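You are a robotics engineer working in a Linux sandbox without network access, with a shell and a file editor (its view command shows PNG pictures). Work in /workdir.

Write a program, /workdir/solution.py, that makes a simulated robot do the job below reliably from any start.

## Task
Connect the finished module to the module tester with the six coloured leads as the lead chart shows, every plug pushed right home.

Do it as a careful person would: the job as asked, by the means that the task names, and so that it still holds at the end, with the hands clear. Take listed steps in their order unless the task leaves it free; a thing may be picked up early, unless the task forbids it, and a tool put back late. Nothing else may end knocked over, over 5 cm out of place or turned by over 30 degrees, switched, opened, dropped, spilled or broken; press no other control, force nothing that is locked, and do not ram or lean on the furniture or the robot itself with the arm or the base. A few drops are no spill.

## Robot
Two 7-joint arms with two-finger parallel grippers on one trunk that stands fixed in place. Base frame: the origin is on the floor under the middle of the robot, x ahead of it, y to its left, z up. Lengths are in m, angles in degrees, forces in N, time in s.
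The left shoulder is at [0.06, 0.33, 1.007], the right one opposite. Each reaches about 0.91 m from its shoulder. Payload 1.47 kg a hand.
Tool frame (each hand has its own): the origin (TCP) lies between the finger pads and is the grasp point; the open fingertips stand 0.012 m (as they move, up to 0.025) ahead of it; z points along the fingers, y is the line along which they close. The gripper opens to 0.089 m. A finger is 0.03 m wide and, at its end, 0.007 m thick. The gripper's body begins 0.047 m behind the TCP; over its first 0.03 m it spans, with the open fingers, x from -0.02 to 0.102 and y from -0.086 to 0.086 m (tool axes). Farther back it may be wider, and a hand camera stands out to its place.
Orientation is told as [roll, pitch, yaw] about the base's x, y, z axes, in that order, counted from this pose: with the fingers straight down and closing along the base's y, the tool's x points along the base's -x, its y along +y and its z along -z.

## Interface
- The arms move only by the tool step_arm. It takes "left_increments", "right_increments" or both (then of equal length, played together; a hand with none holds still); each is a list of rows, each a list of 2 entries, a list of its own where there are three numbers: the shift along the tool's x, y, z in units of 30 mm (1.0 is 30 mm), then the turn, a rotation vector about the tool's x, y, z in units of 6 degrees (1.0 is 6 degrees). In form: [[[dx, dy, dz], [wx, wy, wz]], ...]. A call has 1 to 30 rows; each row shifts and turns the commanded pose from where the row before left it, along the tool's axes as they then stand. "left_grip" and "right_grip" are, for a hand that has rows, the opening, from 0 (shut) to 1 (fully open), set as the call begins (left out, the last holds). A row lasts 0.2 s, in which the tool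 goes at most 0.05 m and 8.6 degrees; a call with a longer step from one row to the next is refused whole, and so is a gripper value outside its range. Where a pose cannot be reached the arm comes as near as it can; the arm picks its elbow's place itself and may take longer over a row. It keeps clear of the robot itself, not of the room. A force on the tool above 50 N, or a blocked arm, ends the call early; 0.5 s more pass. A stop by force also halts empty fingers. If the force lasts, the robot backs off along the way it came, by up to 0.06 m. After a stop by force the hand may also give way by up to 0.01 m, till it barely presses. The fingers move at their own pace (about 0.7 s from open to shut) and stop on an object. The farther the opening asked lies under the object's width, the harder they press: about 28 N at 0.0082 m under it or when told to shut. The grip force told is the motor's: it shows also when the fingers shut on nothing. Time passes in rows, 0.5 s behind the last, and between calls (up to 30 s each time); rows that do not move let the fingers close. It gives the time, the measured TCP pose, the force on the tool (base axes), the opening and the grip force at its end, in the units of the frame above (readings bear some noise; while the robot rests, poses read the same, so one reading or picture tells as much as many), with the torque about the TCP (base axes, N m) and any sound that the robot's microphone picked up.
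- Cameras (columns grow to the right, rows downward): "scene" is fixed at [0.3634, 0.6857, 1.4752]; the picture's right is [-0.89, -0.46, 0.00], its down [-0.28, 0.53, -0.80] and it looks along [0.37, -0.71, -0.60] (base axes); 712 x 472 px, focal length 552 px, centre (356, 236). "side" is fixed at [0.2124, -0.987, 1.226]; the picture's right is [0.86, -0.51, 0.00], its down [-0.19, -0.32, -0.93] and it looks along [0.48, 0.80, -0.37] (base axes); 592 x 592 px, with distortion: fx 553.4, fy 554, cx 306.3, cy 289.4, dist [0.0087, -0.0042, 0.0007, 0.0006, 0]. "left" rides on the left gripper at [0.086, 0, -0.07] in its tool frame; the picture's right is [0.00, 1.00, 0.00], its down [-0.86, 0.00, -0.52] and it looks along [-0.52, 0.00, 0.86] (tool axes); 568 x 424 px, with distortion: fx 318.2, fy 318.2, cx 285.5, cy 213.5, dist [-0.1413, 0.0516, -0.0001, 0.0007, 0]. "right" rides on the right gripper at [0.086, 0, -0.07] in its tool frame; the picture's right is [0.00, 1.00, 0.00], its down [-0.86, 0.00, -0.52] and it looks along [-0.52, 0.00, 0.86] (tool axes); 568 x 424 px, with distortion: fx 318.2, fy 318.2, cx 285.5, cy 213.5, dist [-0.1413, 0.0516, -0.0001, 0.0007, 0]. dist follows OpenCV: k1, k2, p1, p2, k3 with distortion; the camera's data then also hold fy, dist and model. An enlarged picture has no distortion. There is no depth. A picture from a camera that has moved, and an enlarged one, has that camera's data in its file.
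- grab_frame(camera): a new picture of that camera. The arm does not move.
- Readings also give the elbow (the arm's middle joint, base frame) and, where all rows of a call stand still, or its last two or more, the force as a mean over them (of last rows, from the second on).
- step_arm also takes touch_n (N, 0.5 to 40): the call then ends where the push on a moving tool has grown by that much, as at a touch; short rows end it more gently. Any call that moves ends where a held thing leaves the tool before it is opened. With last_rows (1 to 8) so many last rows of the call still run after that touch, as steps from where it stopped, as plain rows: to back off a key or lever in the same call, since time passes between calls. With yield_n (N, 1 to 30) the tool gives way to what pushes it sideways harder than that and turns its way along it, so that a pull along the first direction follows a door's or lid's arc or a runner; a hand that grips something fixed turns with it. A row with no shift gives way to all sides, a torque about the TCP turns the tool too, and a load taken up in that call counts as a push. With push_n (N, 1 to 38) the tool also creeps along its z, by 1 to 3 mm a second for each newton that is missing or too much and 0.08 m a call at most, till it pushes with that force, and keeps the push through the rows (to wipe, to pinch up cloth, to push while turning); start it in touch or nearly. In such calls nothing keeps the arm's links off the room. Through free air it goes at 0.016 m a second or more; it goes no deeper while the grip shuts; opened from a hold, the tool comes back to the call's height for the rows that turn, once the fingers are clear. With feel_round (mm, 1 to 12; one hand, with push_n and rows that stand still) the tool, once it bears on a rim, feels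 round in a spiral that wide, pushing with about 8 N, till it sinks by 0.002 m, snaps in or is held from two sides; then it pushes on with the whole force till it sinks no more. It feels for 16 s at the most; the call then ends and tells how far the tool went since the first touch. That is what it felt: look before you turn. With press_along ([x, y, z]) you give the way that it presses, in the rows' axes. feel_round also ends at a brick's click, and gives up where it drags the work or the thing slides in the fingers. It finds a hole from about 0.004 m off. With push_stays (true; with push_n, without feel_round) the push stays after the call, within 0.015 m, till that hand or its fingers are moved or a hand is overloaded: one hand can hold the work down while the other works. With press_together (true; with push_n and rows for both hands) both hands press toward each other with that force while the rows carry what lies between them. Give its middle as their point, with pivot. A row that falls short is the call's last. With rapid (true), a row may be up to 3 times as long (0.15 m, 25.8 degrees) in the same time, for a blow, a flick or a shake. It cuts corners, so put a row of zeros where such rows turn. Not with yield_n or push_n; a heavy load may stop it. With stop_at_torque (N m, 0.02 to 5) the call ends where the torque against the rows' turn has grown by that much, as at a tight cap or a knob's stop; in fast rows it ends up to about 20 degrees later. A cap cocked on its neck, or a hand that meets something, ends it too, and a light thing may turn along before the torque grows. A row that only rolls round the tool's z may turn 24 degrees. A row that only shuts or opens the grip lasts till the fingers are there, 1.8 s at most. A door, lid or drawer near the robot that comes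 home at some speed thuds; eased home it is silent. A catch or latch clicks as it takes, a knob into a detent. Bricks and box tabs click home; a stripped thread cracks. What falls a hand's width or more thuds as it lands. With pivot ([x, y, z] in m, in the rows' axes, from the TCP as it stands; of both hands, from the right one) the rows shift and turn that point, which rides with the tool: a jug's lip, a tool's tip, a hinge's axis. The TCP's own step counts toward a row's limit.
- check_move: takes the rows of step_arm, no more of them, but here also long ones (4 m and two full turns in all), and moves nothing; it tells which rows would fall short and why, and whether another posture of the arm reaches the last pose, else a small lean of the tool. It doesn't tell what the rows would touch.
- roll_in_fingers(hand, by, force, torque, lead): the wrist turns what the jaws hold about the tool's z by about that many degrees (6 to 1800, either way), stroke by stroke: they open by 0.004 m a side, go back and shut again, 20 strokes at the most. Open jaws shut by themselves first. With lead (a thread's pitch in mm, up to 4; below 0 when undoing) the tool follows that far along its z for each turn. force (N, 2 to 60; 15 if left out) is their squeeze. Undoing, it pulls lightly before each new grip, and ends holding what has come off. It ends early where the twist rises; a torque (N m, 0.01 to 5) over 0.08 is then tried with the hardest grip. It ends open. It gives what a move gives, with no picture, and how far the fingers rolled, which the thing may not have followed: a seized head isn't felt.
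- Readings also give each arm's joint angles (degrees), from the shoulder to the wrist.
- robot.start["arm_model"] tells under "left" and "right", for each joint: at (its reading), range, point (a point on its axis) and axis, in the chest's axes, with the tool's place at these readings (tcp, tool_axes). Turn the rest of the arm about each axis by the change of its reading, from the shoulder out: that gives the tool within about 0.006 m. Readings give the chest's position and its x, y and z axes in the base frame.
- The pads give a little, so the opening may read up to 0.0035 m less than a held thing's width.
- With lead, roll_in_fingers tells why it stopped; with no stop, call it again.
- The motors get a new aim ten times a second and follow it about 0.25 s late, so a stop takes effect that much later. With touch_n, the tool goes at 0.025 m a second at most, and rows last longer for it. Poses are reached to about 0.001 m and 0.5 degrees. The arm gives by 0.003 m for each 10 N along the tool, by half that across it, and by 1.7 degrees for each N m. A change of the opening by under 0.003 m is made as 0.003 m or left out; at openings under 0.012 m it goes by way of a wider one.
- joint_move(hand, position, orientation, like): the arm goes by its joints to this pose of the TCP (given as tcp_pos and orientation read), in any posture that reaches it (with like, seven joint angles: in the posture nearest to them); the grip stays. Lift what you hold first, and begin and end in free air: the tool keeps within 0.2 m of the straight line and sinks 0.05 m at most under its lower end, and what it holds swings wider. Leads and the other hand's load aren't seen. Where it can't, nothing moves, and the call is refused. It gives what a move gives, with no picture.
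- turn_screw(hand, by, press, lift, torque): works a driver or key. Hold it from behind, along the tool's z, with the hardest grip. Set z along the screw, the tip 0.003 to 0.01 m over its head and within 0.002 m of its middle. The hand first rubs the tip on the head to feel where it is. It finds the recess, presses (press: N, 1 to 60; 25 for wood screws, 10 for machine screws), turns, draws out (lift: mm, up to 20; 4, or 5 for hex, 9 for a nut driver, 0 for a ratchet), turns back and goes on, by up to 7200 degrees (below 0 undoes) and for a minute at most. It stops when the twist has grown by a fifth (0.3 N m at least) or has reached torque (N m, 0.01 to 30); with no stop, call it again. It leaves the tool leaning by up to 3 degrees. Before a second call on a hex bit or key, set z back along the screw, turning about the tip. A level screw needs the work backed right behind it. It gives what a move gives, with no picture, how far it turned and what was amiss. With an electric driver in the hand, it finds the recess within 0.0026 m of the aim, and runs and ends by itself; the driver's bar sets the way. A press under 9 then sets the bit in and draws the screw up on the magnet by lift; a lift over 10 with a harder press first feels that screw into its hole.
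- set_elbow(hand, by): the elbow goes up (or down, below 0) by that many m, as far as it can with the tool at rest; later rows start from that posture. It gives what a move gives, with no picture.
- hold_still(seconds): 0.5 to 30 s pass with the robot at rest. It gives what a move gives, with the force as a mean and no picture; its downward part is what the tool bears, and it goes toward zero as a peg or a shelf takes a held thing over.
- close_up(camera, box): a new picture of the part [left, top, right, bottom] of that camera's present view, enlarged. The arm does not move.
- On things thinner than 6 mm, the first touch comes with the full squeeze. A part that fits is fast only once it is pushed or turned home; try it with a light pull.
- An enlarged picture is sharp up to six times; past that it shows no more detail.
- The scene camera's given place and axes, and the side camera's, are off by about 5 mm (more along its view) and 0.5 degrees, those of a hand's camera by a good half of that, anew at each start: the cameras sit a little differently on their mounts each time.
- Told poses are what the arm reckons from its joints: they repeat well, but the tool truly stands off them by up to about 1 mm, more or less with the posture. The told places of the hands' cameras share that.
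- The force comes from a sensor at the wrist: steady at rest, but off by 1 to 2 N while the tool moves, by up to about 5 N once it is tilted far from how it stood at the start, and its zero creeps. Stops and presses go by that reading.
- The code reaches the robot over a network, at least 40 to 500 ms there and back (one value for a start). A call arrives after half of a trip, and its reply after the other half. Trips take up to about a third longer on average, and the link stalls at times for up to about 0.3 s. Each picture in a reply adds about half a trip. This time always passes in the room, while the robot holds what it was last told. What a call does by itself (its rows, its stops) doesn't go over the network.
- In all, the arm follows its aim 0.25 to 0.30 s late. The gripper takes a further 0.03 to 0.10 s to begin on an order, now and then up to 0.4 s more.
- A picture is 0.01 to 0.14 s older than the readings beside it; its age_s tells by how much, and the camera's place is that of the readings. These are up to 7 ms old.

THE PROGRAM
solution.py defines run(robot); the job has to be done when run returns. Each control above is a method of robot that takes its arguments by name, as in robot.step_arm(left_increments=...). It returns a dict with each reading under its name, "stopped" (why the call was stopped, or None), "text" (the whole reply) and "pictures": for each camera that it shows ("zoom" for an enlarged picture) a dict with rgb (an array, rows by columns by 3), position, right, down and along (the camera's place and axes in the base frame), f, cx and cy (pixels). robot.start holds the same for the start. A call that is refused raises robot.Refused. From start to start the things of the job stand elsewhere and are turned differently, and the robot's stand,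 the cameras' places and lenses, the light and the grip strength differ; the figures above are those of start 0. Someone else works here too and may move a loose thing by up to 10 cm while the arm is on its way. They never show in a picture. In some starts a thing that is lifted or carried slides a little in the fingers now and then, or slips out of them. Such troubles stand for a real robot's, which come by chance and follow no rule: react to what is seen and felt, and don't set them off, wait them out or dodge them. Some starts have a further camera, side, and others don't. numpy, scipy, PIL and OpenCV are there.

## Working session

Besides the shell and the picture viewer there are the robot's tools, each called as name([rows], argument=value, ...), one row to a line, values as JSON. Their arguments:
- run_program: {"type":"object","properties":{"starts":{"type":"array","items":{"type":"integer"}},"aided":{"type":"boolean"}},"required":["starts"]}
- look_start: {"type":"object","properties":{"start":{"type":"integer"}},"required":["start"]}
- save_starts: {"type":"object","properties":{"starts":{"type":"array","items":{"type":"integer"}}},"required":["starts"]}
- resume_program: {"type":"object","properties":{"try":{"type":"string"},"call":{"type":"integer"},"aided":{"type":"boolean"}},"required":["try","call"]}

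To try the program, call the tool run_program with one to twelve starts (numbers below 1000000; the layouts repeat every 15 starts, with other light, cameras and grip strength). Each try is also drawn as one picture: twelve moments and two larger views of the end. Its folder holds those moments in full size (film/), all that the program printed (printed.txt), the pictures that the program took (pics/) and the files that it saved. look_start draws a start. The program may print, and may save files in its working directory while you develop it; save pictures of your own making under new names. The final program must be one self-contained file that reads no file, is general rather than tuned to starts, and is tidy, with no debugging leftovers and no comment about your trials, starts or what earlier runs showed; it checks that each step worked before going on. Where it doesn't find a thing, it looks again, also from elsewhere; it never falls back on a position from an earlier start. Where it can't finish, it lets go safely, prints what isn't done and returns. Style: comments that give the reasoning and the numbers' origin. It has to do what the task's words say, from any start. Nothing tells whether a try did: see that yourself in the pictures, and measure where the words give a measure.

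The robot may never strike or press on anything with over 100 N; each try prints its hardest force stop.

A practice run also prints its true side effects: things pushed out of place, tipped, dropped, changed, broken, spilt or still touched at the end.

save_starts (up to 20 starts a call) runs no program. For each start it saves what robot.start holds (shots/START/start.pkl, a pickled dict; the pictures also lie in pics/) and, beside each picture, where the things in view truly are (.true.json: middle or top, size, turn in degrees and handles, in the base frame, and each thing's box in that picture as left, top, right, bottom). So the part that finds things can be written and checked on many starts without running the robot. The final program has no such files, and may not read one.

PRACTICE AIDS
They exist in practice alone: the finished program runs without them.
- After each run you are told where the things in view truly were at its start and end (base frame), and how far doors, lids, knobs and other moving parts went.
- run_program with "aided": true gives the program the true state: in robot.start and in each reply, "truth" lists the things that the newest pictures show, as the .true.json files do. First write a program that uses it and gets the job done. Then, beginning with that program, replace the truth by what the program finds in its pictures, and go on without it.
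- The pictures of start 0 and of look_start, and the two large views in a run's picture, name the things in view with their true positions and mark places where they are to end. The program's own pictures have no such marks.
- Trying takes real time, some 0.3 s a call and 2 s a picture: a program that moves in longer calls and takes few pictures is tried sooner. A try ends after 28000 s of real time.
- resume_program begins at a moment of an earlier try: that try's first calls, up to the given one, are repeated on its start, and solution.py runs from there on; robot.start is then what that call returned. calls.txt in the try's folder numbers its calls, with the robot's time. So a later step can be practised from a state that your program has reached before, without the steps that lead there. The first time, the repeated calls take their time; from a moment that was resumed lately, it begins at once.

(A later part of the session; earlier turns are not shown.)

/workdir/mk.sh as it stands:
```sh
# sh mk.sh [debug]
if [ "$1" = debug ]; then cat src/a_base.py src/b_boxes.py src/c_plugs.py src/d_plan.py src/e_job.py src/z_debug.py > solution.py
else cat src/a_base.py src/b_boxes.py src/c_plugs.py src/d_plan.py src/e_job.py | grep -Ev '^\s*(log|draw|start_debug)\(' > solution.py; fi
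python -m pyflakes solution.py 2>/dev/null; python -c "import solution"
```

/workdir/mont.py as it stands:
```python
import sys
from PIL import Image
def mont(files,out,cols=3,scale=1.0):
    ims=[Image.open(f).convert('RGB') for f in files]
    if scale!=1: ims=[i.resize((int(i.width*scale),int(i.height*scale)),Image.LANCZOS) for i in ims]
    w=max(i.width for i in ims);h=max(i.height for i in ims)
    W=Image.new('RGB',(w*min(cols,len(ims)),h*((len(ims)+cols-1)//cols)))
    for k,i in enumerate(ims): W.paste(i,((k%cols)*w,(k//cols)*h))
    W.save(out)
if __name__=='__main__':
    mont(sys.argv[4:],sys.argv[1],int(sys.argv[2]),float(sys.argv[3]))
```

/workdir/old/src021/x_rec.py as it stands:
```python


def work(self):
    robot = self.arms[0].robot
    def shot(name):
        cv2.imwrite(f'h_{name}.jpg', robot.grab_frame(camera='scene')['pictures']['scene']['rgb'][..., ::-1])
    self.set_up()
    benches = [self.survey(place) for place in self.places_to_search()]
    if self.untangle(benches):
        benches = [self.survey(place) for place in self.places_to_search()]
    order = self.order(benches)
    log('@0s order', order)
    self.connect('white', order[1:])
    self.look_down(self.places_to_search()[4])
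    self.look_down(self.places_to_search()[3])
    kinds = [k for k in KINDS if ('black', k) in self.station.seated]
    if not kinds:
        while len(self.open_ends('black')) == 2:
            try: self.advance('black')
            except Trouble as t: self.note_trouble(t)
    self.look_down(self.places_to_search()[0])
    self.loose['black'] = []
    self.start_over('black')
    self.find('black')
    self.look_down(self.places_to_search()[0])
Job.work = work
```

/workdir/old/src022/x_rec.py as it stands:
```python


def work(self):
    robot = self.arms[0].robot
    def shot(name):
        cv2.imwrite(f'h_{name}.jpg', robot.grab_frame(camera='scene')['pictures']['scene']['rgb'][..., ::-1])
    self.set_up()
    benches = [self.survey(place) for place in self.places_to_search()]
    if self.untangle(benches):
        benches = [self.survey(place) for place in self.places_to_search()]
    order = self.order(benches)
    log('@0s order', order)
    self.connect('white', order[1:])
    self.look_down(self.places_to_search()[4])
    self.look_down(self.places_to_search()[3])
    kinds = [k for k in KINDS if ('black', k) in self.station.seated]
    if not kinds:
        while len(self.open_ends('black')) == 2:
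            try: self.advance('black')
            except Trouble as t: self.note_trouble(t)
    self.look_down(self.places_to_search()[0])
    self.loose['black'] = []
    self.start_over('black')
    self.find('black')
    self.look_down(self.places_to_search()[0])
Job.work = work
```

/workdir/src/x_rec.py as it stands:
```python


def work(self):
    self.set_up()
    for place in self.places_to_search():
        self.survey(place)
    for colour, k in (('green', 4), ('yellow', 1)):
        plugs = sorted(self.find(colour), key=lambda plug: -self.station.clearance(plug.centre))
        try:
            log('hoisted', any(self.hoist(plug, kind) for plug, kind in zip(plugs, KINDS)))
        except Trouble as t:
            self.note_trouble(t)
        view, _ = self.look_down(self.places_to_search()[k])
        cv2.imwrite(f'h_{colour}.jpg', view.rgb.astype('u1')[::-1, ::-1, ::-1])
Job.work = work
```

```bash
cd /workdir && sed -n 255,450p src/e_job.py
```

```text
        arm.go(grip.hover)
        raise Trouble(f"the {grip.plug.colour} plug was not gripped cleanly")

    def pick_up(self, grip, goal, way):
        """Go over the plug, look again, and take it. Gives the grip as it was made."""
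        arm, colour = grip.arm, grip.plug.colour
        plug = self.look_closely(grip)
        self.loose[colour].remove(grip.plug)
        if plug is None or not plug.is_near(grip.plug, 0.025):
            # If one plug has moved, the other may have too.
            self.loose[colour] = []
            self.doubted += [grip.plug] * (plug is None)
            raise Trouble(f"the {colour} plug is not where it was seen")
        self.loose[colour].append(plug)
        options = grips(self.station, [arm], plug, [grip.hold], self.neighbours(plug), margin=0.002)
        for other in sorted(options, key=lambda other: abs(other.tilt - grip.tilt) + 2 * abs(other.lean)):
            alike = other.backward == grip.backward and abs(other.yaw - grip.yaw) < 45
            path = alike and way(other, self.station, goal)
            if (path and self.station.room([arm.aim, other.hover], hand_hull(LOOK_OPENING)) > 0.002
                    and arm.can_follow([other.hover, other.grasp, *path])):
                self.take(other)
                self.loose[colour].remove(plug)
                other.path = path
                if self.station.is_in_socket(plug):          # it comes out at 9 to 15 N
                    arm.go(path[0], step=0.002, touch_n=PUSHES[-1])
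                    arm.strained = True
                return other
        raise Trouble(f"the {colour} plug needs another grip")

    def carry(self, grip, *path, **options):
        arm = grip.arm
        arrived = arm.go(*path, touch_n=SNAG, **options)
        if arm.read("width") < 0.0015:
            raise Trouble(f"the {grip.plug.colour} plug slipped out of the fingers")
        if not arrived:
            log('  NOTE carry', arm.aim, arm.read('ft_force'), arm.reply['stopped'])
            raise Trouble(f"the {grip.plug.colour} plug did not get there")

    def lay_down(self, grip, down):
        """Lower the hand to this pose or until the plug bears on something, let go and draw the hand up."""
        arm = grip.arm
        if not arm.go(shifted(down, -0.012 * grip.down), touch_n=SNAG / 2):
            log('  NOTE lay: bears', round((arm.aim - down)[2] * 1000, 1))
            # It bears on another plug, which it would hide: go a body's length back.
            down = shifted(down, -0.035 * heading(down[3] + 180 * grip.backward))
            arm.go(shifted(arm.aim, 0.01 * UP), shifted(down, 0.03 * UP), shifted(down, -0.012 * grip.down),
                   touch_n=SNAG / 2)
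        if not arm.reply["stopped"]:
            arm.go(shifted(down, 0.001 * grip.down), step=0.002, touch_n=2)
        log('  laid', round((arm.aim - down)[2] * 1000, 1), bool(arm.reply['stopped']))
        arm.grip(grip.opening + 0.004)
        arm.go(shifted(arm.aim, -HOVER * grip.down))

    def put_back(self, grip):
        """After a mishap: take the plug back the way it came, which also frees a cord that has caught."""
        arm, colour = grip.arm, grip.plug.colour
        if arm.read("width") > 0.0015:
            legs = [np.linalg.norm([a - arm.aim[:3], b - arm.aim[:3], a - b], axis=1) @ (1, 1, -1)
                    for a, b in zip(np.array(grip.path)[:, :3], np.array(grip.path)[1:, :3])]
            passed = int(np.argmin(legs))
            if passed == 0 or arm.go(*grip.path[passed:0:-1], touch_n=SNAG):
                down = grip.path[0]
            else:
                down = arm.aim
            held = down[:3] + axes_of(down) @ grip.held
            self.lay_down(grip, shifted(down, grip.down * (self.station.top + PLUG_RADIUS - held[2]) / grip.down[2]))
        self.loose[colour] = []
        self.last_seen[colour] = arm.aim[:3]

    def press(self, arm, home, force, rows, aside=(0, 0, 0), **options):
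        """Push along the socket's axis. Tells whether the plug was heard to snap home."""
        arm.send([shifted(arm.aim, aside)] * rows, push_n=force,
                 press_along=(home.along @ axes_of(arm.aim)).tolist(), **options)
        log(f'  press {force}:', (arm.aim[:3] - home.centre) @ home.axes * 1000, extra(arm.reply), np.array(arm.read('ft_force')) @ home.axes)
        return "heard: snap" in arm.reply["text"]

    def push_home(self, grip, home):
        """With the pin in its hole: push until the plug snaps home, ease off, let go and draw the fingers up.

        The arm is stiffest along its length, so a push also loads the pin from the side, which
        would jam it. Each stage therefore gives way to the side load that is to be expected.
        """
        arm, given = grip.arm, np.zeros(3)
        for force in PUSHES:
            load = np.array(arm.read("ft_force"))
            push = -load @ home.along
            aside = (load + push * home.along) * force / max(push, PUSHES[0]) / SIDE_STIFFNESS
            given += aside
            if arm.read("width") < PLUG_RADIUS or self.press(arm, home, force, 10, aside):
                break
        if arm.read("width") > PLUG_RADIUS:
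            self.press(arm, home, PUSHES[0], 5)      # a late snap leaves the last bit to do
            self.press(arm, home, 1, 8, -given)      # the arm has given by some mm, and would spring forward
        arm.grip(grip.opening + 0.002)
        back = shifted(arm.aim, -0.002 * home.along)
        arm.must_go(back, shifted(back, 0.03 * UP), step=0.015)
        arm.go(arm.drawn_in(pose([*arm.aim[:2], home.centre[2] + 0.12], arm.aim[3], 5)))

    def plug_in(self, grip, kind):
        arm, colour = grip.arm, grip.plug.colour
        pin, tilt = PIN_TIP - BODY_HALF, grip.tilt
        self.carry(grip, *grip.path[:-2], settle=2)
        self.check_hold(grip)
        home = self.station.home(colour, kind)
        self.carry(grip, grip.hand_at(home, -(pin + 0.02) * home.along), settle=2)
        home = self.check_socket(arm, colour, kind)
        self.carry(grip, grip.hand_at(home, -(pin + 0.003) * home.along), step=0.004, settle=2)
        self.press(arm, home, FEEL, 3, feel_round=4)
        short = (grip.hand_at(home) - arm.aim)[:3] @ home.along
        log('  felt: short', (grip.hand_at(home) - arm.aim)[:3] @ home.axes * 1000)
        if short > 0.0105:                   # a pin that bears on the front is 16 mm short
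            arm.go(shifted(arm.aim, -0.03 * home.along), step=0.003, touch_n=2 * SNAG)
            raise Trouble(f"the {colour} plug did not go into the {kind}")
        self.station.seated.add((colour, kind))
        # Held askew by a degree or two, the pin binds. Let go of, the plug lines up with its socket.
        grip = Grip(arm, home.moved(np.array([-short, 0, 0, 0, 0])), "rear", False, tilt, grip.goal_lean)
        arm.grip(grip.opening)
        arm.go(grip.grasp, touch_n=3)
        arm.grip(0.0)
        self.push_home(grip, home)

    def make_sure(self, arm, colour, kind):
        """Look at a plug in its socket, and push it again as long as it stands out."""
        end = colour, kind
        self.done.pop(end, None)
        for tries_left in (2, 1, 0):
            gap = self.gap_at(arm, self.station.home(*end))
            if (gap is None or not -0.0025 < gap < OUT) and tries_left and self.check_box(kind):
                gap = self.gap_at(arm, self.station.home(*end))
            home = self.station.home(*end)
            self.station.seated.discard(end)
            self.last_seen[colour] = home.centre - 0.06 * home.along
            if gap is None:
                raise Trouble(f"the {colour} plug is not in the {kind}")
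            plug = home.moved(np.array([-gap, 0, 0, 0, 0]))
            options = grips(self.station, [arm], plug, ["rear"], margin=0.002)
            if gap >= OUT and not (options and tries_left):
                self.loose[colour].append(plug)              # so it will be taken out and put in anew
                raise Trouble(f"the {colour} plug does not go right home in the {kind}")
            self.station.seated.add(end)
            if gap < OUT:
                self.done[end] = gap
                return
            self.tell(f"The {colour} plug stands {1000 * gap:.1f} mm out of the {kind}: pushing it again.")
            self.go_to(arm, options[0].hover, options[0].opening)
            self.take(options[0])
            self.push_home(options[0], home)

    def move(self, plug, end, goals=None, way=Grip.carry):
        """Bring the plug of this end to the first of the resting places that an arm can manage, or,
        if none are given, into its socket. Tells whether there was a way."""
        colour, kind = plug.colour, None if goals else end
        self.last_seen[colour] = plug.centre
        if not plug.fresh:                   # look for it again before anything is planned
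            self.loose[colour].remove(plug)
            self.find(colour)
            return True
        holds = ["rear"] if kind else ["body", "rear", "cone", "pin"]
        found = grips(self.station, self.arms, plug, holds, self.neighbours(plug))
        if kind:                             # an arm pushes best on its own side
            found.sort(key=lambda g: abs(g.arm.shoulder[1] - self.station.home(colour, kind).centre[1]))
        found = sorted((g for g in found if self.failures[end, bool(kind), g.hold, g.backward] < 2),
                       key=lambda g: self.failures[end, bool(kind), g.hold, g.backward])
        if not found:
            return False
        # A firm grip is worth more than the very best place.
        goals = goals or iter([self.station.home(colour, end)])
        best = sorted(product(islice(goals, 4), found), key=lambda pair: pair[1].hold not in FIRM)
        pairs = chain(best, ((goal, grip) for goal in goals for grip in found))
        ways = ((grip, goal, path) for goal, grip in pairs if (path := way(grip, self.station, goal)))
        for grip, goal, path in islice(ways, 12):
            arm = grip.arm
            self.give_room(arm)
            if arm.can_follow([*self.route(arm, grip.hover), grip.grasp, *path]):
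                break
            log('  cannot', arm.name, grip.backward, grip.tilt, grip.lean, round(grip.yaw))
        else:
            return False
        log(f"@{self.clock():.0f}s", plug.colour, (plug.centre - self.station.gap)[:2], round(plug.yaw), '->', kind or ((goal.centre - self.station.gap)[:2], round(goal.yaw)), arm.name, grip.hold, 'back' if grip.backward else 'fwd', grip.tilt, grip.lean)
        self.tell(f"The {arm.name} hand takes the {colour} plug for the {end} by its {grip.hold}, to "
                  + ("plug it in." if kind else f"lay it at {goal.centre[:2].round(3)}."))
        self.failures[end, bool(kind), grip.hold, grip.backward] += 1        # until it has worked
        grip = self.pick_up(grip, goal, way)
        # Cords are springy and brush each other, so any plug may shift from here on.
        for other in chain(*self.loose.values()):
            other.fresh = False
        for other in self.loose[colour]:
            pull = other.centre - goal.centre
            if np.linalg.norm(pull) > TRAIL + 0.1:           # it will be dragged along
                other.centre, other.trust = goal.centre + pull * (TRAIL + 0.1) / np.linalg.norm(pull), 1.2
        try:
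            if kind:
                self.plug_in(grip, kind)
            else:
                self.carry(grip, *grip.path[:-1])
                grip.down = -UP
```

```bash
cd /workdir && cat src/d_plan.py
```

```text
# ---------------------------------------------------------------- planning the moves

FINGERTIP, FINGER_HALF, FINGER_THICK = 0.0248, 0.015, 0.007   # nearly shut: ahead of the TCP; half width
LOOK_OPENING = 0.045     # wide enough to see a plug between the fingers
CARRY_HEIGHT = 0.075     # of a carried plug over the bench: it clears the seated ones by 15 mm
TRAVEL_HEIGHT = 0.19     # of the empty hand's TCP: its fingertips clear the module by 45 mm
CORD = 0.42              # a lead's length between its plugs
HOIST_HEIGHT = 0.54      # a lead hangs 0.47 m down from the held plug, so it then clears the other cords
HOVER = 0.06             # the fingertips wait so far over a plug for the last look
DRAW_BACK = 0.025        # what stands out before the fingers; so far back, it is out from under any cord

# Where the fingers may take a plug -> its thickness there. "rear" leaves the body's front free to go
# into a socket; "cone" and "pin" serve where something lies or stands too near the body.
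HOLDS = {"rear": 2 * PLUG_RADIUS, "body": 2 * PLUG_RADIUS, "cone": 0.007, "pin": 0.004}
FIRM = ("rear", "body")


def hand_hull(opening):
    """Points on the hand (tool frame), from its outline in front and side pictures.

    Each part is a row of cross sections: x from, x to, half width, z.
    """
    half = opening / 2
    parts = (((-0.015, 0.015, half + 0.007, FINGERTIP), (-0.015, 0.015, half + 0.014, 0.017),
              (-0.016, 0.016, half + 0.018, -0.022)),                                              # fingers
             ((-0.008, 0.008, half + 0.018, -0.022), (-0.008, 0.008, 0.053 + 0.44 * opening, -0.043),
              (-0.008, 0.008, 0.052, -0.072)),                                                     # knuckles
             ((-0.022, 0.03, 0.048, -0.047), (-0.036, 0.036, 0.052, -0.085),
              (-0.04, 0.04, 0.046, -0.15), (-0.06, 0.06, 0.06, -0.3)),                             # body, wrist
             ((-0.057, -0.03, 0.018, -0.087), (-0.057, -0.03, 0.018, -0.13)),                      # front block
             ((0.07, 0.112, 0.022, -0.062), (0.03, 0.112, 0.022, -0.1)))                           # camera
    sections = np.vstack([np.linspace(a, b, 5) for part in parts for a, b in zip(part, part[1:])])
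    return np.array([(x, y * width, z) for first, last, width, z in sections
                     for x in np.linspace(first, last, 3) for y in (-1, 0, 1)])


class Station:
    """The things that stand fixed: the bench's top, the two boxes, the chart, and the seated plugs."""

    def __init__(self, module, tester):
        self.boxes = {"module": module, "tester": tester}
        self.top = (module.middle[2] + tester.middle[2]) / 2 - SOCKET_HEIGHT
        self.gap = (module.sockets[-1] + tester.sockets[0]) / 2
        self.seated = set()      # of (colour, kind of box)

    @property
    def lane(self):
        """Plugs travel along this x: a carried pin stays clear of the seated plugs' ends."""
        return min(box.sockets[:, 0].min() for box in self.boxes.values()) - 0.085

    def home(self, colour, kind):
        """The plug as it sits when pushed right home: its body's front against the socket."""
        box = self.boxes[kind]
        return Plug(colour, box.socket(CHART[colour][kind == "tester"]) - BODY_HALF * box.inward, box.yaw)

    def is_in_socket(self, plug):
        return plug.centre[2] > self.top + SOCKET_HEIGHT - PLUG_RADIUS

    def solids(self):
        """Each as a point on the socket axis' height, a yaw, and its extent (inward, left, up) from there."""
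        module, tester = self.boxes.values()
        plugs = [self.home(*end) for end in self.seated]
        return [(tester.middle, tester.yaw, (0, -0.118, -SOCKET_HEIGHT), (0.205, 0.118, LID["tester"])),
                (module.middle, module.yaw, (0, -0.118, -SOCKET_HEIGHT), (0.04, 0.118, LID["module"])),
                (module.middle, module.yaw, (0.04, -0.115, -SOCKET_HEIGHT), (0.25, 0.115, 0.073)),
                (self.gap, 0.0, (0.28, -0.26, -SOCKET_HEIGHT), (0.4, 0.26, 0.45)),                 # the chart
                *((p.centre, p.yaw, (-0.03, -0.008, -0.008), (BODY_HALF, 0.008, 0.008)) for p in plugs)]

    def clearance(self, points):
        gaps = []
        for origin, yaw, low, high in self.solids():
            local = (points - origin) @ np.column_stack([heading(yaw), heading(yaw + 90), UP])
            gaps.append(np.linalg.norm(np.maximum(np.maximum(low - local, local - high), 0), axis=-1).min())
        return min(gaps)

    def room(self, path, hull):
        """The least clearance of the hull's points (tool frame) as the hand follows the path."""
        poses = np.vstack([path[0], *[np.linspace(a, b, 7)[1:] for a, b in zip(path, path[1:])]])
        return self.clearance(np.vstack([each[:3] + hull @ axes_of(each).T for each in poses]))

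    def hidden(self, view, arm):
        """The pixels that show a solid or a finger, and so not the bench."""
        mask = np.zeros(view.rgb.shape[:2], np.uint8)
        shapes = [origin + np.array(list(product(*zip(low, high)))) @ np.array([heading(yaw), heading(yaw + 90), UP])
                  for origin, yaw, low, high in self.solids()]
        half = arm.read("width") / 2
        tip = FINGERTIP - 0.013 * (half / 0.0445) ** 2       # the fingers draw back as they open
        for side in (-1, 1):
            finger = np.array([(x, side * (half + y), z) for x in (-0.016, 0.016)
                               for y, z in ((0, tip), (0.014, tip), (0, -0.05), (0.045, -0.05))])
            shapes.append(arm.aim[:3] + finger @ axes_of(arm.aim).T)
        for corners in shapes:
            if np.all((corners - view.at) @ view.axes[:, 2] > 0.01):
                cv2.fillConvexPoly(mask, cv2.convexHull(np.int32(view.project(corners))), 1)
        return cv2.dilate(mask, np.ones((5, 5), np.uint8)) > 0

    def resting_places(self, colour, partner):
        """Where a plug may be laid down before the boxes, but not under a seated plug's cord.

        A cord keeps the bend at its middle, so it lies like two legs on a hinge. The plug is laid in
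        line with its leg, as far as a hand can then take it; else it would swing there when let go.
        """
        sockets = np.vstack([box.sockets for box in self.boxes.values()])
        taken = [self.home(*end).centre[1] for end in self.seated]
        places = []
        for y, back in product(self.gap[1] + np.arange(-0.35, 0.351, 0.007), (0.05, 0.06, 0.07, 0.085)):
            front = sockets[np.argsort(abs(sockets[:, 1] - y))[:2], 0].min()
            yaw = np.degrees(np.arcsin(np.clip((y - partner[1]) / CORD, -0.4, 0.4)))
            if all(abs(y - other) > 0.025 for other in taken):
                places.append(Plug(colour, [front - back, y, self.top + PLUG_RADIUS], yaw))
        return places

    def side_places(self, colour, side):
        """Where a whole lead may be laid beside the boxes, with room for the hand between it and the box."""
        corner = self.boxes["module"].sockets[0] if side > 0 else self.boxes["tester"].sockets[-1]
        return [Plug(colour, [self.lane + ahead, corner[1] + side * out, self.top + PLUG_RADIUS], 0)
                for ahead, out in product(np.arange(0.18, 0.241, 0.02), np.arange(0.1, 0.161, 0.015))]


class Grip:
    """A way to take a plug and to bring it to a goal.

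    backward: the hand faces against the pin, which lets it tilt far and so reach far.
    tilt: counted from the plug, whose cord may hold its tail up or down.
    lean: about the plug's axis, to keep the knuckles off a box that stands beside the plug.
    """

    def __init__(self, arm, plug, hold, backward, tilt, lean):
        self.arm, self.plug, self.hold, self.backward, self.tilt, self.lean = arm, plug, hold, backward, tilt, lean
        self.thickness = HOLDS[hold]
        self.opening = max(self.thickness + 0.005, 0.012)
        self.yaw = arm.wound(plug.yaw + 180 * backward, plug.centre)
        # The fingers go down until their lowest corner meets the bench, so far past the plug's axis:
        slant, slope = np.radians(abs(lean)), np.radians(max(abs(tilt), 1))
        depth = (PLUG_RADIUS - (self.opening / 2 + FINGER_THICK) * np.sin(slant)) / np.cos(slant)
        # The plug's middle lies so far from that corner, toward the pad's other corner:
        sign = 1 if tilt >= 0 else -1
        if hold == "rear":       # the body's front stands 6 mm out of the fingers
            ahead = 2 * FINGER_HALF * np.cos(slope) - BODY_HALF + 0.006
        elif hold == "body":     # the stretch where the pads touch the body is centred on it
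            overlap = max(depth, 0.002)
            ahead = (min(overlap / np.tan(slope), 2 * FINGER_HALF) - overlap * np.tan(slope)) / 2
        else:                    # the pads pass 4 mm from the body's end
            ahead = FINGER_HALF + sign * (1 if backward == (hold == "pin") else -1) * (FINGER_HALF + BODY_HALF + 0.004)
        self.held = (np.array([sign * FINGER_HALF, 0, FINGERTIP])      # the plug's middle in the tool frame
                     + np.array([sign * ahead, 0, depth]) @ axes_of(pose(np.zeros(3), 0, tilt)))
        turn = Rotation.from_matrix(plug.axes) * Rotation.from_euler("ZXY", [180 * backward, lean, -tilt], degrees=True)
        axes = turn.as_matrix() @ FINGERS_DOWN
        self.grasp = pose_from(plug.centre - axes @ self.held, turn, self.yaw)
        down = axes[2, 1] * axes[:, 1] - UP                            # the steepest way along the pads
        self.down = down / np.linalg.norm(down)
        self.hover = shifted(self.grasp, -HOVER * self.down)
        self.goal_lean = 0

    def note(self, plug):
        """Take over how this plug sits in the hand as it stands."""
        axes = axes_of(self.arm.aim)
        self.held = (plug.centre - self.arm.aim[:3]) @ axes
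        x, _, z = (-1 if self.backward else 1) * plug.along @ axes
        self.tilt = np.degrees(np.arctan2(z, -x))

    def hand_for(self, centre, yaw, tilt, lean=0.0):
        """The hand's pose that puts the held plug's middle at centre."""
        turned = pose(np.zeros(3), yaw, tilt, lean)
        return shifted(turned, centre - axes_of(turned) @ self.held)

    def hand_at(self, goal, shift=0.0):
        return self.hand_for(goal.centre + shift, self.yaw + wrap(goal.yaw - self.plug.yaw), self.tilt, self.goal_lean)

    def hull(self):
        """The shut hand with the plug in it."""
        along = heading(180 * self.backward) @ axes_of(pose(np.zeros(3), 0, self.tilt))
        return np.vstack([hand_hull(self.thickness), self.held + np.outer([-0.025, BODY_HALF, PIN_TIP], along)])

    def is_clear(self, station, neighbours, margin):
        """Whether the hand gets down to the plug without meeting a solid or landing on another loose plug."""
        half = self.opening / 2 + FINGER_THICK
        tips = np.array([(x, y, FINGERTIP) for x in np.linspace(-FINGER_HALF, FINGER_HALF, 7)
                         for y in np.linspace(-half, half, 7)]) @ axes_of(self.grasp).T + self.grasp[:3]
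        bodies = [other.centre + s * other.along for other in neighbours for s in np.linspace(-0.012, 0.009, 6)]
        return (all(np.linalg.norm((tips - point)[:, :2], axis=1).min() > 0.004 + margin for point in bodies)
                and station.room([self.hover, self.grasp], hand_hull(self.opening)) > margin
                and station.room([self.hover], hand_hull(LOOK_OPENING)) > margin)

    def side_view(self, station):
        """A pose that looks at the plug as the hover does, but from round its axis; None if there is no room."""
        for lean in sorted((self.lean + more for more in (24, -24)), key=abs) + [self.lean + 14, self.lean - 14]:
            other = Grip(self.arm, self.plug, self.hold, self.backward, self.tilt, lean)
            at = shifted(other.hover, -0.02 * other.down)
            if self.arm.reaches(at) and station.room([at, self.hover], hand_hull(LOOK_OPENING)) > 0.003:
                return at
        return None

    def lift_off(self, station):
        """How every way begins: a little back, then up. Gives those two poses, and where the plug then is."""
        # A cord that lay over the pin would be lifted with it, and end up pinched in the socket.
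        draws = (0.0015 * UP - share * DRAW_BACK * heading(self.plug.yaw) for share in (1, 0.5))
        clear = (shift for shift in draws if station.room([shifted(self.grasp, shift)], self.hull()) > 0.005)
        drawn = next(clear, np.zeros(3))
        raised = drawn + self.down * (station.top + CARRY_HEIGHT - self.plug.centre[2]) / self.down[2]
        return [shifted(self.grasp, drawn), shifted(self.grasp, raised)], self.plug.centre + raised

    def is_open(self, station, path):
        """Whether a way is in reach and clear of the solids."""
        return (all(self.arm.reaches(at) and abs(self.arm.wound(at[3], at[:3]) - at[3]) < 1 for at in path)
                and station.room(path[1:-1], self.hull()) > 0.005
                and station.room(path[-2:], hand_hull(self.opening)) > 0.002)

    def lean_for(self, station, home):
        """Where one box stands before the other, the knuckles get past its corner only by leaning away."""
        def worth(lean):
            way_in = [self.hand_for(home.centre - out * home.along, home.yaw, self.tilt, lean) for out in (0.036, 0)]
            return station.room(way_in, hand_hull(self.opening)) - 0.0001 * abs(lean)

        return max((0, 7, -7), key=worth)

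    def carry(self, station, goal):
        """The low way from the grasp to the goal, or None: to the lane, along it, and on."""
        height = station.top + CARRY_HEIGHT
        seating = station.is_in_socket(goal)
        start, raised = self.lift_off(station)
        self.goal_lean = self.lean_for(station, goal) if seating else 0
        back = max((goal.centre[0] - station.lane) / goal.along[0], 0.095 * seating)
        lift = (height - goal.centre[2]) * UP
        over = self.hand_at(goal, lift - back * goal.along)
        if seating:
            over[4] -= 18                    # the pin dips, so that the camera sees the plug against the bench
            end = [over, self.hand_at(goal, -0.036 * goal.along), self.hand_at(goal)]
        else:
            end = [over, self.hand_at(goal, lift), self.hand_at(goal)]
        # On a long way the plug leads its cord along the lane; else the cord's stiff loop would be
        # pushed over the bench's edge and draw the other plug after it.
        way = goal.centre[1] - raised[1]
        turn = wrap(75 * np.sign(way) - self.plug.yaw)
        leads = not seating and abs(way) > 0.15 and abs(turn) < 125
        for share in (1.0, 0.6, 0.3) * int(leads) + (0.0,):
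            path = list(start)
            if share or raised[0] > station.lane + 0.03:
                stops = [raised[1]] + [goal.centre[1] - 0.07 * np.sign(way)] * bool(share)
                path += [self.hand_for([station.lane, y, height], self.yaw + share * turn, self.tilt, lean)
                         for y, lean in zip(stops, (self.lean, 0.0))]
            if self.is_open(station, path + end):
                return path + end
        return None

    def hoist(self, station, goal):
        """The high way to the goal, or None: so far up that the whole lead hangs free, across, and down.

        The hand tilts as it rises, for reach and so that the cord leaves the plug downward. On the
        way down the cord folds at its bend, which pushes the lower plug 0.1 m to the side where it
        lay. So the hand is turned outward, and that push goes forward, away from the bench's edge.
        """
        start, raised = self.lift_off(station)
        down, sign = self.hand_at(goal), -1 if self.backward else 1
        (x, y, _), side, lane = goal.centre, self.arm.side, station.lane + 0.03
        stops = ((lane, raised[1], 0.2, 0, 30), (lane, raised[1], HOIST_HEIGHT, 0, 55),
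                 (x - 0.08, y + 0.06 * side, HOIST_HEIGHT, 65, 55), (x - 0.08, y + 0.06 * side, 0.3, 65, 45),
                 (x - 0.02, y + 0.02 * side, 0.17, 25, max(25, sign * self.tilt)))
        aloft = [self.arm.drawn_in(self.hand_for([*place, station.top + height], down[3] + side * turn, sign * tilt))
                 for *place, height, turn, tilt in stops]
        path = [*start, *aloft, shifted(down, (CARRY_HEIGHT - PLUG_RADIUS) * UP), down]
        log('  hoist', aloft[2]) if self.is_open(station, path) else 0
        return path if self.hold in FIRM and self.is_open(station, path) else None


def grips(station, arms, plug, holds, neighbours=(), margin=0.004):
    """The grips that are in reach and clear of everything, the firmest first."""
    forward, backward = (10, 0, -10, 20), (0, 10, -10, -20, -30, -40, -50)
    found = []
    for arm, hold in product(arms, holds):
        if hold == "rear":
            ways, leans = [(False, tilt) for tilt in (4, 10, 16)], (0, 7)
        else:
            # The pads' lowest corner must be where the pin is; behind the cone it can still catch the cord.
            ways = [(turned, tilt) for turned, tilts in enumerate((forward, backward)) for tilt in tilts
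                    if hold == "body" or abs(tilt) <= 10 and (hold == "cone" or tilt * (0.5 - turned) >= 0)]
            # Leaning fingers slide off the cone's taper.
            leans = (0, 7) + (12, 16, 20, 23) * (hold != "cone") + (26, 29) * (hold == "body")
        for turned, tilt in ways:
            options = (Grip(arm, plug, hold, bool(turned), tilt, side * lean) for lean in leans for side in (1, -1))
            found += islice((g for g in options if arm.reaches(g.grasp) and arm.reaches(g.hover)
                             and g.is_clear(station, neighbours, margin)), 1)
    # Only a hand that faces backward can turn a plug's pin toward the middle as far as it likes.
    return sorted(found, key=lambda g: 2 * abs(g.lean) + 0.3 * abs(g.tilt) - 15 * g.backward + 20 * (g.hold == "rear")
                  + 60 * (g.hold not in FIRM) + 20 * abs(g.arm.shoulder[1] - plug.centre[1]))
```

```bash
cd /workdir && sh mk.sh debug; cat src/x_rec.py >> solution.py; python -c "import solution"
```

```text
(no output)
```

run_program(starts=[1005,1007,1010,1012,1013,1014], aided=true)

```text
start 1005: the program ran to its end; ended at 281 s after 104 calls; force stops 0; side effects: none; picture: runs/024_start1005/film.png
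truly, at the start (base frame, m): black test lead middle [0.645, 0.029, 0.743]; black test plug middle [0.639, -0.101, 0.747], turned 160.0 degrees; black test plug middle [0.586, -0.082, 0.747], turned 160.0 degrees; blue test lead middle [0.79, 0.343, 0.743]; blue test plug middle [0.913, 0.308, 0.747], turned -119.0 degrees; blue test plug middle [0.887, 0.259, 0.747], turned -119.0 degrees; green test lead middle [0.614, -0.412, 0.745]; green test plug middle [0.74, -0.418, 0.747], turned -102.0 degrees; green test plug middle [0.73, -0.472, 0.747], turned -104.0 degrees; yellow test lead middle [0.608, 0.215, 0.743]; yellow test plug middle [0.734, 0.241, 0.747], turned -91.0 degrees; yellow test plug middle [0.733, 0.185, 0.747], turned -91.0 degrees; red test lead middle [0.721, -0.57, 0.743]; red test plug middle [0.84, -0.521, 0.747], turned -80.0 degrees; red test plug middle [0.849, -0.577, 0.747], turned -80.0 degrees; white test lead middle [0.566, -0.29, 0.744]
truly, at the end (base frame, m): black test lead middle [0.645, 0.029, 0.743]; black test plug middle [0.639, -0.101, 0.747], turned 160.0 degrees; black test plug middle [0.586, -0.082, 0.747], turned 160.0 degrees; blue test lead middle [0.79, 0.343, 0.743]; blue test plug middle [0.913, 0.308, 0.747], turned -119.0 degrees; blue test plug middle [0.887, 0.259, 0.747], turned -119.0 degrees; green test lead middle [0.702, -0.383, 0.777]; green test plug middle [0.698, -0.467, 0.748], turned -180.0 degrees; green test plug middle [0.828, -0.455, 0.748], turned -116.0 degrees; yellow test lead middle [0.678, 0.149, 0.745]; yellow test plug middle [0.796, 0.196, 0.748], turned -82.0 degrees; yellow test plug middle [0.658, 0.258, 0.748], turned 25.0 degrees; red test lead middle [0.721, -0.57, 0.743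]; red test plug middle [0.84, -0.521, 0.747], turned -80.0 degrees; red test plug middle [0.849, -0.577, 0.747], turned -80.0 degrees; white test lead middle [0.62, -0.345, 0.743]
   92 s  Lifting the green lead clear of the others.
   92 s  The right hand takes the green plug for the module by its body, to lay it at [ 0.833 -0.46 ].
  188 s  Lifting the yellow lead clear of the others.
  188 s  The left hand takes the yellow plug for the module by its body, to lay it at [0.793 0.197].
  281 s  Not done: black in B-, black in COM, blue in B1, blue in V1, green in B2, green in V2, yellow in B3, yellow in V3, red in B+, red in V4, white in NTC, white in TEMP.

start 1007: the program ran to its end; ended at 301 s after 102 calls; force stops 0; side effects: none; picture: runs/024_start1007/film.png
truly, at the start (base frame, m): black test lead middle [0.567, 0.15, 0.743]; black test plug middle [0.586, 0.023, 0.747], turned 176.0 degrees; black test plug middle [0.53, 0.027, 0.747], turned 176.0 degrees; blue test lead middle [0.766, 0.391, 0.743]; blue test plug middle [0.889, 0.356, 0.747], turned -119.0 degrees; blue test plug middle [0.862, 0.306, 0.747], turned -119.0 degrees; green test lead middle [0.679, -0.333, 0.745]; green test plug middle [0.809, -0.325, 0.747], turned -102.0 degrees; green test plug middle [0.796, -0.38, 0.747], turned -103.0 degrees; yellow test lead middle [0.661, 0.316, 0.743]; yellow test plug middle [0.79, 0.319, 0.747], turned -102.0 degrees; yellow test plug middle [0.778, 0.264, 0.747], turned -102.0 degrees; red test lead middle [0.575, -0.378, 0.743]; red test plug middle [0.697, -0.417, 0.747], turned -120.0 degrees; red test plug middle [0.669, -0.465, 0.747], turned -120.0 degrees; white test lead middle [0.648, -0.312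, 0.744]
truly, at the end (base frame, m): black test lead middle [0.567, 0.15, 0.743]; black test plug middle [0.586, 0.023, 0.747], turned 176.0 degrees; black test plug middle [0.53, 0.027, 0.747], turned 176.0 degrees; blue test lead middle [0.766, 0.391, 0.743]; blue test plug middle [0.889, 0.356, 0.747], turned -119.0 degrees; blue test plug middle [0.862, 0.306, 0.747], turned -119.0 degrees; green test lead middle [0.707, -0.35, 0.745]; green test plug middle [0.819, -0.427, 0.748], turned -132.0 degrees; green test plug middle [0.807, -0.365, 0.748], turned -79.0 degrees; yellow test lead middle [0.629, 0.277, 0.744]; yellow test plug middle [0.746, 0.289, 0.748], turned -90.0 degrees; yellow test plug middle [0.742, 0.335, 0.748], turned -53.0 degrees; red test lead middle [0.574, -0.379, 0.743]; red test plug middle [0.697, -0.417, 0.748], turned -118.0 degrees; red test plug middle [0.669, -0.465, 0.747], turned -120.0 degrees; white test lead middle [0.623, -0.323, 0.745]
   94 s  Lifting the green lead clear of the others.
   94 s  The right hand takes the green plug for the module by its body, to lay it at [ 0.805 -0.362].
  199 s  Lifting the yellow lead clear of the others.
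  199 s  The left hand takes the yellow plug for the module by its body, to lay it at [0.745 0.289].
  301 s  Not done: black in B-, black in COM, blue in B1, blue in V1, green in B2, green in V2, yellow in B3, yellow in V3, red in B+, red in V4, white in NTC, white in TEMP.

start 1010: the program ran to its end; ended at 298 s after 102 calls; force stops 0; side effects: none; picture: runs/024_start1010/film.png
truly, at the start (base frame, m): black test lead middle [0.663, 0.184, 0.743]; black test plug middle [0.644, 0.056, 0.747], turned 159.0 degrees; black test plug middle [0.593, 0.078, 0.747], turned 158.0 degrees; blue test lead middle [0.676, 0.436, 0.743]; blue test plug middle [0.786, 0.507, 0.747], turned -69.0 degrees; blue test plug middle [0.8, 0.456, 0.747], turned -71.0 degrees; green test lead middle [0.592, -0.331, 0.746]; green test plug middle [0.71, -0.283, 0.748], turned -85.0 degrees; green test plug middle [0.722, -0.355, 0.748], turned -98.0 degrees; yellow test lead middle [0.642, 0.384, 0.744]; yellow test plug middle [0.771, 0.381, 0.747], turned -97.0 degrees; yellow test plug middle [0.758, 0.333, 0.747], turned -102.0 degrees; red test lead middle [0.677, -0.4, 0.743]; red test plug middle [0.805, -0.391, 0.747], turned -98.0 degrees; red test plug middle [0.797, -0.446, 0.747], turned -98.0 degrees; white test lead middle [0.599, -0.295, 0.745]
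truly, at the end (base frame, m): black test lead middle [0.663, 0.184, 0.743]; black test plug middle [0.644, 0.056, 0.747], turned 159.0 degrees; black test plug middle [0.593, 0.078, 0.747], turned 158.0 degrees; blue test lead middle [0.676, 0.439, 0.743]; blue test plug middle [0.786, 0.507, 0.748], turned -69.0 degrees; blue test plug middle [0.802, 0.457, 0.748], turned -75.0 degrees; green test lead middle [0.71, -0.23, 0.788]; green test plug middle [0.687, -0.31, 0.748], turned 0.0 degrees; green test plug middle [0.829, -0.312, 0.748], turned -123.0 degrees; yellow test lead middle [0.687, 0.3, 0.745]; yellow test plug middle [0.802, 0.344, 0.748], turned -88.0 degrees; yellow test plug middle [0.711, 0.404, 0.748], turned 5.0 degrees; red test lead middle [0.677, -0.4, 0.743]; red test plug middle [0.805, -0.391, 0.748], turned -98.0 degrees; red test plug middle [0.797, -0.446, 0.747], turned -98.0 degrees; white test lead middle [0.645, -0.29, 0.747]
   97 s  Lifting the green lead clear of the others.
   97 s  The right hand takes the green plug for the module by its body, to lay it at [ 0.838 -0.32 ].
  200 s  Lifting the yellow lead clear of the others.
  200 s  The left hand takes the yellow plug for the module by its body, to lay it at [0.798 0.343].
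  298 s  Not done: black in B-, black in COM, blue in B1, blue in V1, green in B2, green in V2, yellow in B3, yellow in V3, red in B+, red in V4, white in NTC, white in TEMP.

start 1012: the program ran to its end; ended at 277 s after 102 calls; force stops 0; side effects: none; picture: runs/024_start1012/film.png
truly, at the start (base frame, m): black test lead middle [0.597, 0.219, 0.744]; black test plug middle [0.634, 0.101, 0.747], turned -176.0 degrees; black test plug middle [0.579, 0.087, 0.747], turned -179.0 degrees; blue test lead middle [0.786, 0.271, 0.743]; blue test plug middle [0.89, 0.342, 0.747], turned -63.0 degrees; blue test plug middle [0.915, 0.291, 0.747], turned -63.0 degrees; green test lead middle [0.654, -0.342, 0.743]; green test plug middle [0.777, -0.378, 0.747], turned -92.0 degrees; yellow test lead middle [0.56, 0.345, 0.743]; yellow test plug middle [0.689, 0.338, 0.747], turned -106.0 degrees; yellow test plug middle [0.672, 0.287, 0.748], turned -101.0 degrees; red test lead middle [0.583, -0.475, 0.743]; red test plug middle [0.701, -0.425, 0.747], turned -80.0 degrees; red test plug middle [0.711, -0.481, 0.747], turned -80.0 degrees; white test lead middle [0.583, -0.291, 0.744]; white test plug middle [0.554, -0.165, 0.747], turned 0.0 degrees
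truly, at the end (base frame, m): black test lead middle [0.591, 0.222, 0.743]; black test plug middle [0.632, 0.101, 0.748], turned -174.0 degrees; black test plug middle [0.583, 0.095, 0.748], turned -175.0 degrees; blue test lead middle [0.786, 0.271, 0.743]; blue test plug middle [0.89, 0.342, 0.747], turned -63.0 degrees; blue test plug middle [0.915, 0.291, 0.747], turned -63.0 degrees; green test lead middle [0.709, -0.341, 0.744]; green test plug middle [0.801, -0.409, 0.748], turned -144.0 degrees; green test plug middle [0.83, -0.366, 0.748], turned -90.0 degrees; yellow test lead middle [0.647, 0.309, 0.746]; yellow test plug middle [0.769, 0.357, 0.748], turned -85.0 degrees; yellow test plug middle [0.65, 0.396, 0.748], turned 24.0 degrees; red test lead middle [0.583, -0.475, 0.743]; red test plug middle [0.702, -0.425, 0.747], turned -81.0 degrees; red test plug middle [0.711, -0.481, 0.747], turned -80.0 degrees; white test lead middle [0.57, -0.291, 0.743]
   85 s  Lifting the green lead clear of the others.
   85 s  The right hand takes the green plug for the module by its body, to lay it at [ 0.826 -0.366].
  183 s  Lifting the yellow lead clear of the others.
  183 s  The left hand takes the yellow plug for the module by its body, to lay it at [0.766 0.357].
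  277 s  Not done: black in B-, black in COM, blue in B1, blue in V1, green in B2, green in V2, yellow in B3, yellow in V3, red in B+, red in V4, white in NTC, white in TEMP.

start 1013: the program ran to its end; ended at 291 s after 102 calls; force stops 0; side effects: none; picture: runs/024_start1013/film.png
truly, at the start (base frame, m): black test lead middle [0.558, 0.27, 0.744]; black test plug middle [0.585, 0.145, 0.747], turned 179.0 degrees; black test plug middle [0.53, 0.145, 0.747], turned 179.0 degrees; blue test lead middle [0.536, 0.455, 0.743]; blue test plug middle [0.642, 0.528, 0.747], turned -68.0 degrees; blue test plug middle [0.663, 0.476, 0.747], turned -68.0 degrees; green test lead middle [0.793, -0.265, 0.743]; green test plug middle [0.912, -0.217, 0.747], turned -81.0 degrees; green test plug middle [0.921, -0.273, 0.747], turned -81.0 degrees; yellow test lead middle [0.584, 0.365, 0.744]; yellow test plug middle [0.706, 0.406, 0.747], turned -84.0 degrees; yellow test plug middle [0.712, 0.351, 0.747], turned -83.0 degrees; red test lead middle [0.601, -0.411, 0.743]; red test plug middle [0.699, -0.328, 0.747], turned -62.0 degrees; red test plug middle [0.725, -0.377, 0.747], turned -62.0 degrees; white test lead middle [0.639, -0.143, 0.743]
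truly, at the end (base frame, m): black test lead middle [0.593, 0.271, 0.745]; black test plug middle [0.609, 0.154, 0.748], turned 14.0 degrees; black test plug middle [0.556, 0.149, 0.748], turned -20.0 degrees; blue test lead middle [0.536, 0.455, 0.743]; blue test plug middle [0.642, 0.528, 0.747], turned -68.0 degrees; blue test plug middle [0.663, 0.476, 0.747], turned -68.0 degrees; green test lead middle [0.669, -0.237, 0.744]; green test plug middle [0.736, -0.244, 0.748], turned -143.0 degrees; green test plug middle [0.819, -0.277, 0.748], turned -89.0 degrees; yellow test lead middle [0.692, 0.393, 0.743]; yellow test plug middle [0.79, 0.395, 0.748], turned -110.0 degrees; yellow test plug middle [0.826, 0.43, 0.748], turned -70.0 degrees; red test lead middle [0.601, -0.411, 0.743]; red test plug middle [0.699, -0.328, 0.747], turned -62.0 degrees; red test plug middle [0.725, -0.377, 0.747], turned -62.0 degrees; white test lead middle [0.639, -0.143, 0.743]
   84 s  Lifting the green lead clear of the others.
   84 s  The right hand takes the green plug for the module by its body, to lay it at [ 0.819 -0.276].
  194 s  Lifting the yellow lead clear of the others.
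  194 s  The left hand takes the yellow plug for the module by its body, to lay it at [0.779 0.398].
  291 s  Not done: black in B-, black in COM, blue in B1, blue in V1, green in B2, green in V2, yellow in B3, yellow in V3, red in B+, red in V4, white in NTC, white in TEMP.

start 1014: the program ran to its end; ended at 283 s after 102 calls; force stops 0; side effects: none; picture: runs/024_start1014/film.png
truly, at the start (base frame, m): black test lead middle [0.56, 0.122, 0.743]; black test plug middle [0.612, 0.004, 0.747], turned -169.0 degrees; black test plug middle [0.557, -0.007, 0.747], turned -169.0 degrees; blue test lead middle [0.753, 0.401, 0.743]; blue test plug middle [0.869, 0.456, 0.747], turned -77.0 degrees; blue test plug middle [0.881, 0.402, 0.747], turned -77.0 degrees; green test lead middle [0.536, -0.354, 0.743]; green test plug middle [0.66, -0.319, 0.747], turned -86.0 degrees; green test plug middle [0.663, -0.376, 0.747], turned -87.0 degrees; yellow test lead middle [0.779, 0.265, 0.743]; yellow test plug middle [0.874, 0.346, 0.747], turned -56.0 degrees; yellow test plug middle [0.906, 0.301, 0.747], turned -56.0 degrees; red test lead middle [0.769, -0.406, 0.743]; red test plug middle [0.886, -0.353, 0.747], turned -78.0 degrees; red test plug middle [0.897, -0.408, 0.747], turned -78.0 degrees; white test lead middle [0.633, -0.254, 0.743]
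truly, at the end (base frame, m): black test lead middle [0.56, 0.122, 0.743]; black test plug middle [0.612, 0.004, 0.747], turned -169.0 degrees; black test plug middle [0.557, -0.007, 0.747], turned -169.0 degrees; blue test lead middle [0.753, 0.401, 0.743]; blue test plug middle [0.869, 0.456, 0.747], turned -77.0 degrees; blue test plug middle [0.881, 0.402, 0.747], turned -77.0 degrees; green test lead middle [0.607, -0.387, 0.747]; green test plug middle [0.692, -0.423, 0.752], turned -138.0 degrees; green test plug middle [0.745, -0.403, 0.749], turned -90.0 degrees; yellow test lead middle [0.656, 0.256, 0.743]; yellow test plug middle [0.77, 0.288, 0.748], turned -88.0 degrees; yellow test plug middle [0.734, 0.337, 0.748], turned -15.0 degrees; red test lead middle [0.769, -0.406, 0.743]; red test plug middle [0.897, -0.408, 0.747], turned -78.0 degrees; white test lead middle [0.624, -0.256, 0.743]; white test plug middle [0.571, -0.141, 0.748], turned 15.0 degrees
   85 s  Lifting the green lead clear of the others.
   85 s  The right hand takes the green plug for the module by its body, to lay it at [ 0.747 -0.404].
  181 s  Lifting the yellow lead clear of the others.
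  181 s  The left hand takes the yellow plug for the module by its body, to lay it at [0.767 0.289].
  283 s  Not done: black in B-, black in COM, blue in B1, blue in V1, green in B2, green in V2, yellow in B3, yellow in V3, red in B+, red in V4, white in NTC, white in TEMP.
```

```bash
cd /workdir && python mont.py v/m.png 4 0.8 $(for s in 1005 1007 1010 1012 1013 1014; do echo runs/024_start$s/h_green.jpg runs/024_start$s/h_yellow.jpg; done) || ls runs/024_start1005
```

```text
(no output)
```

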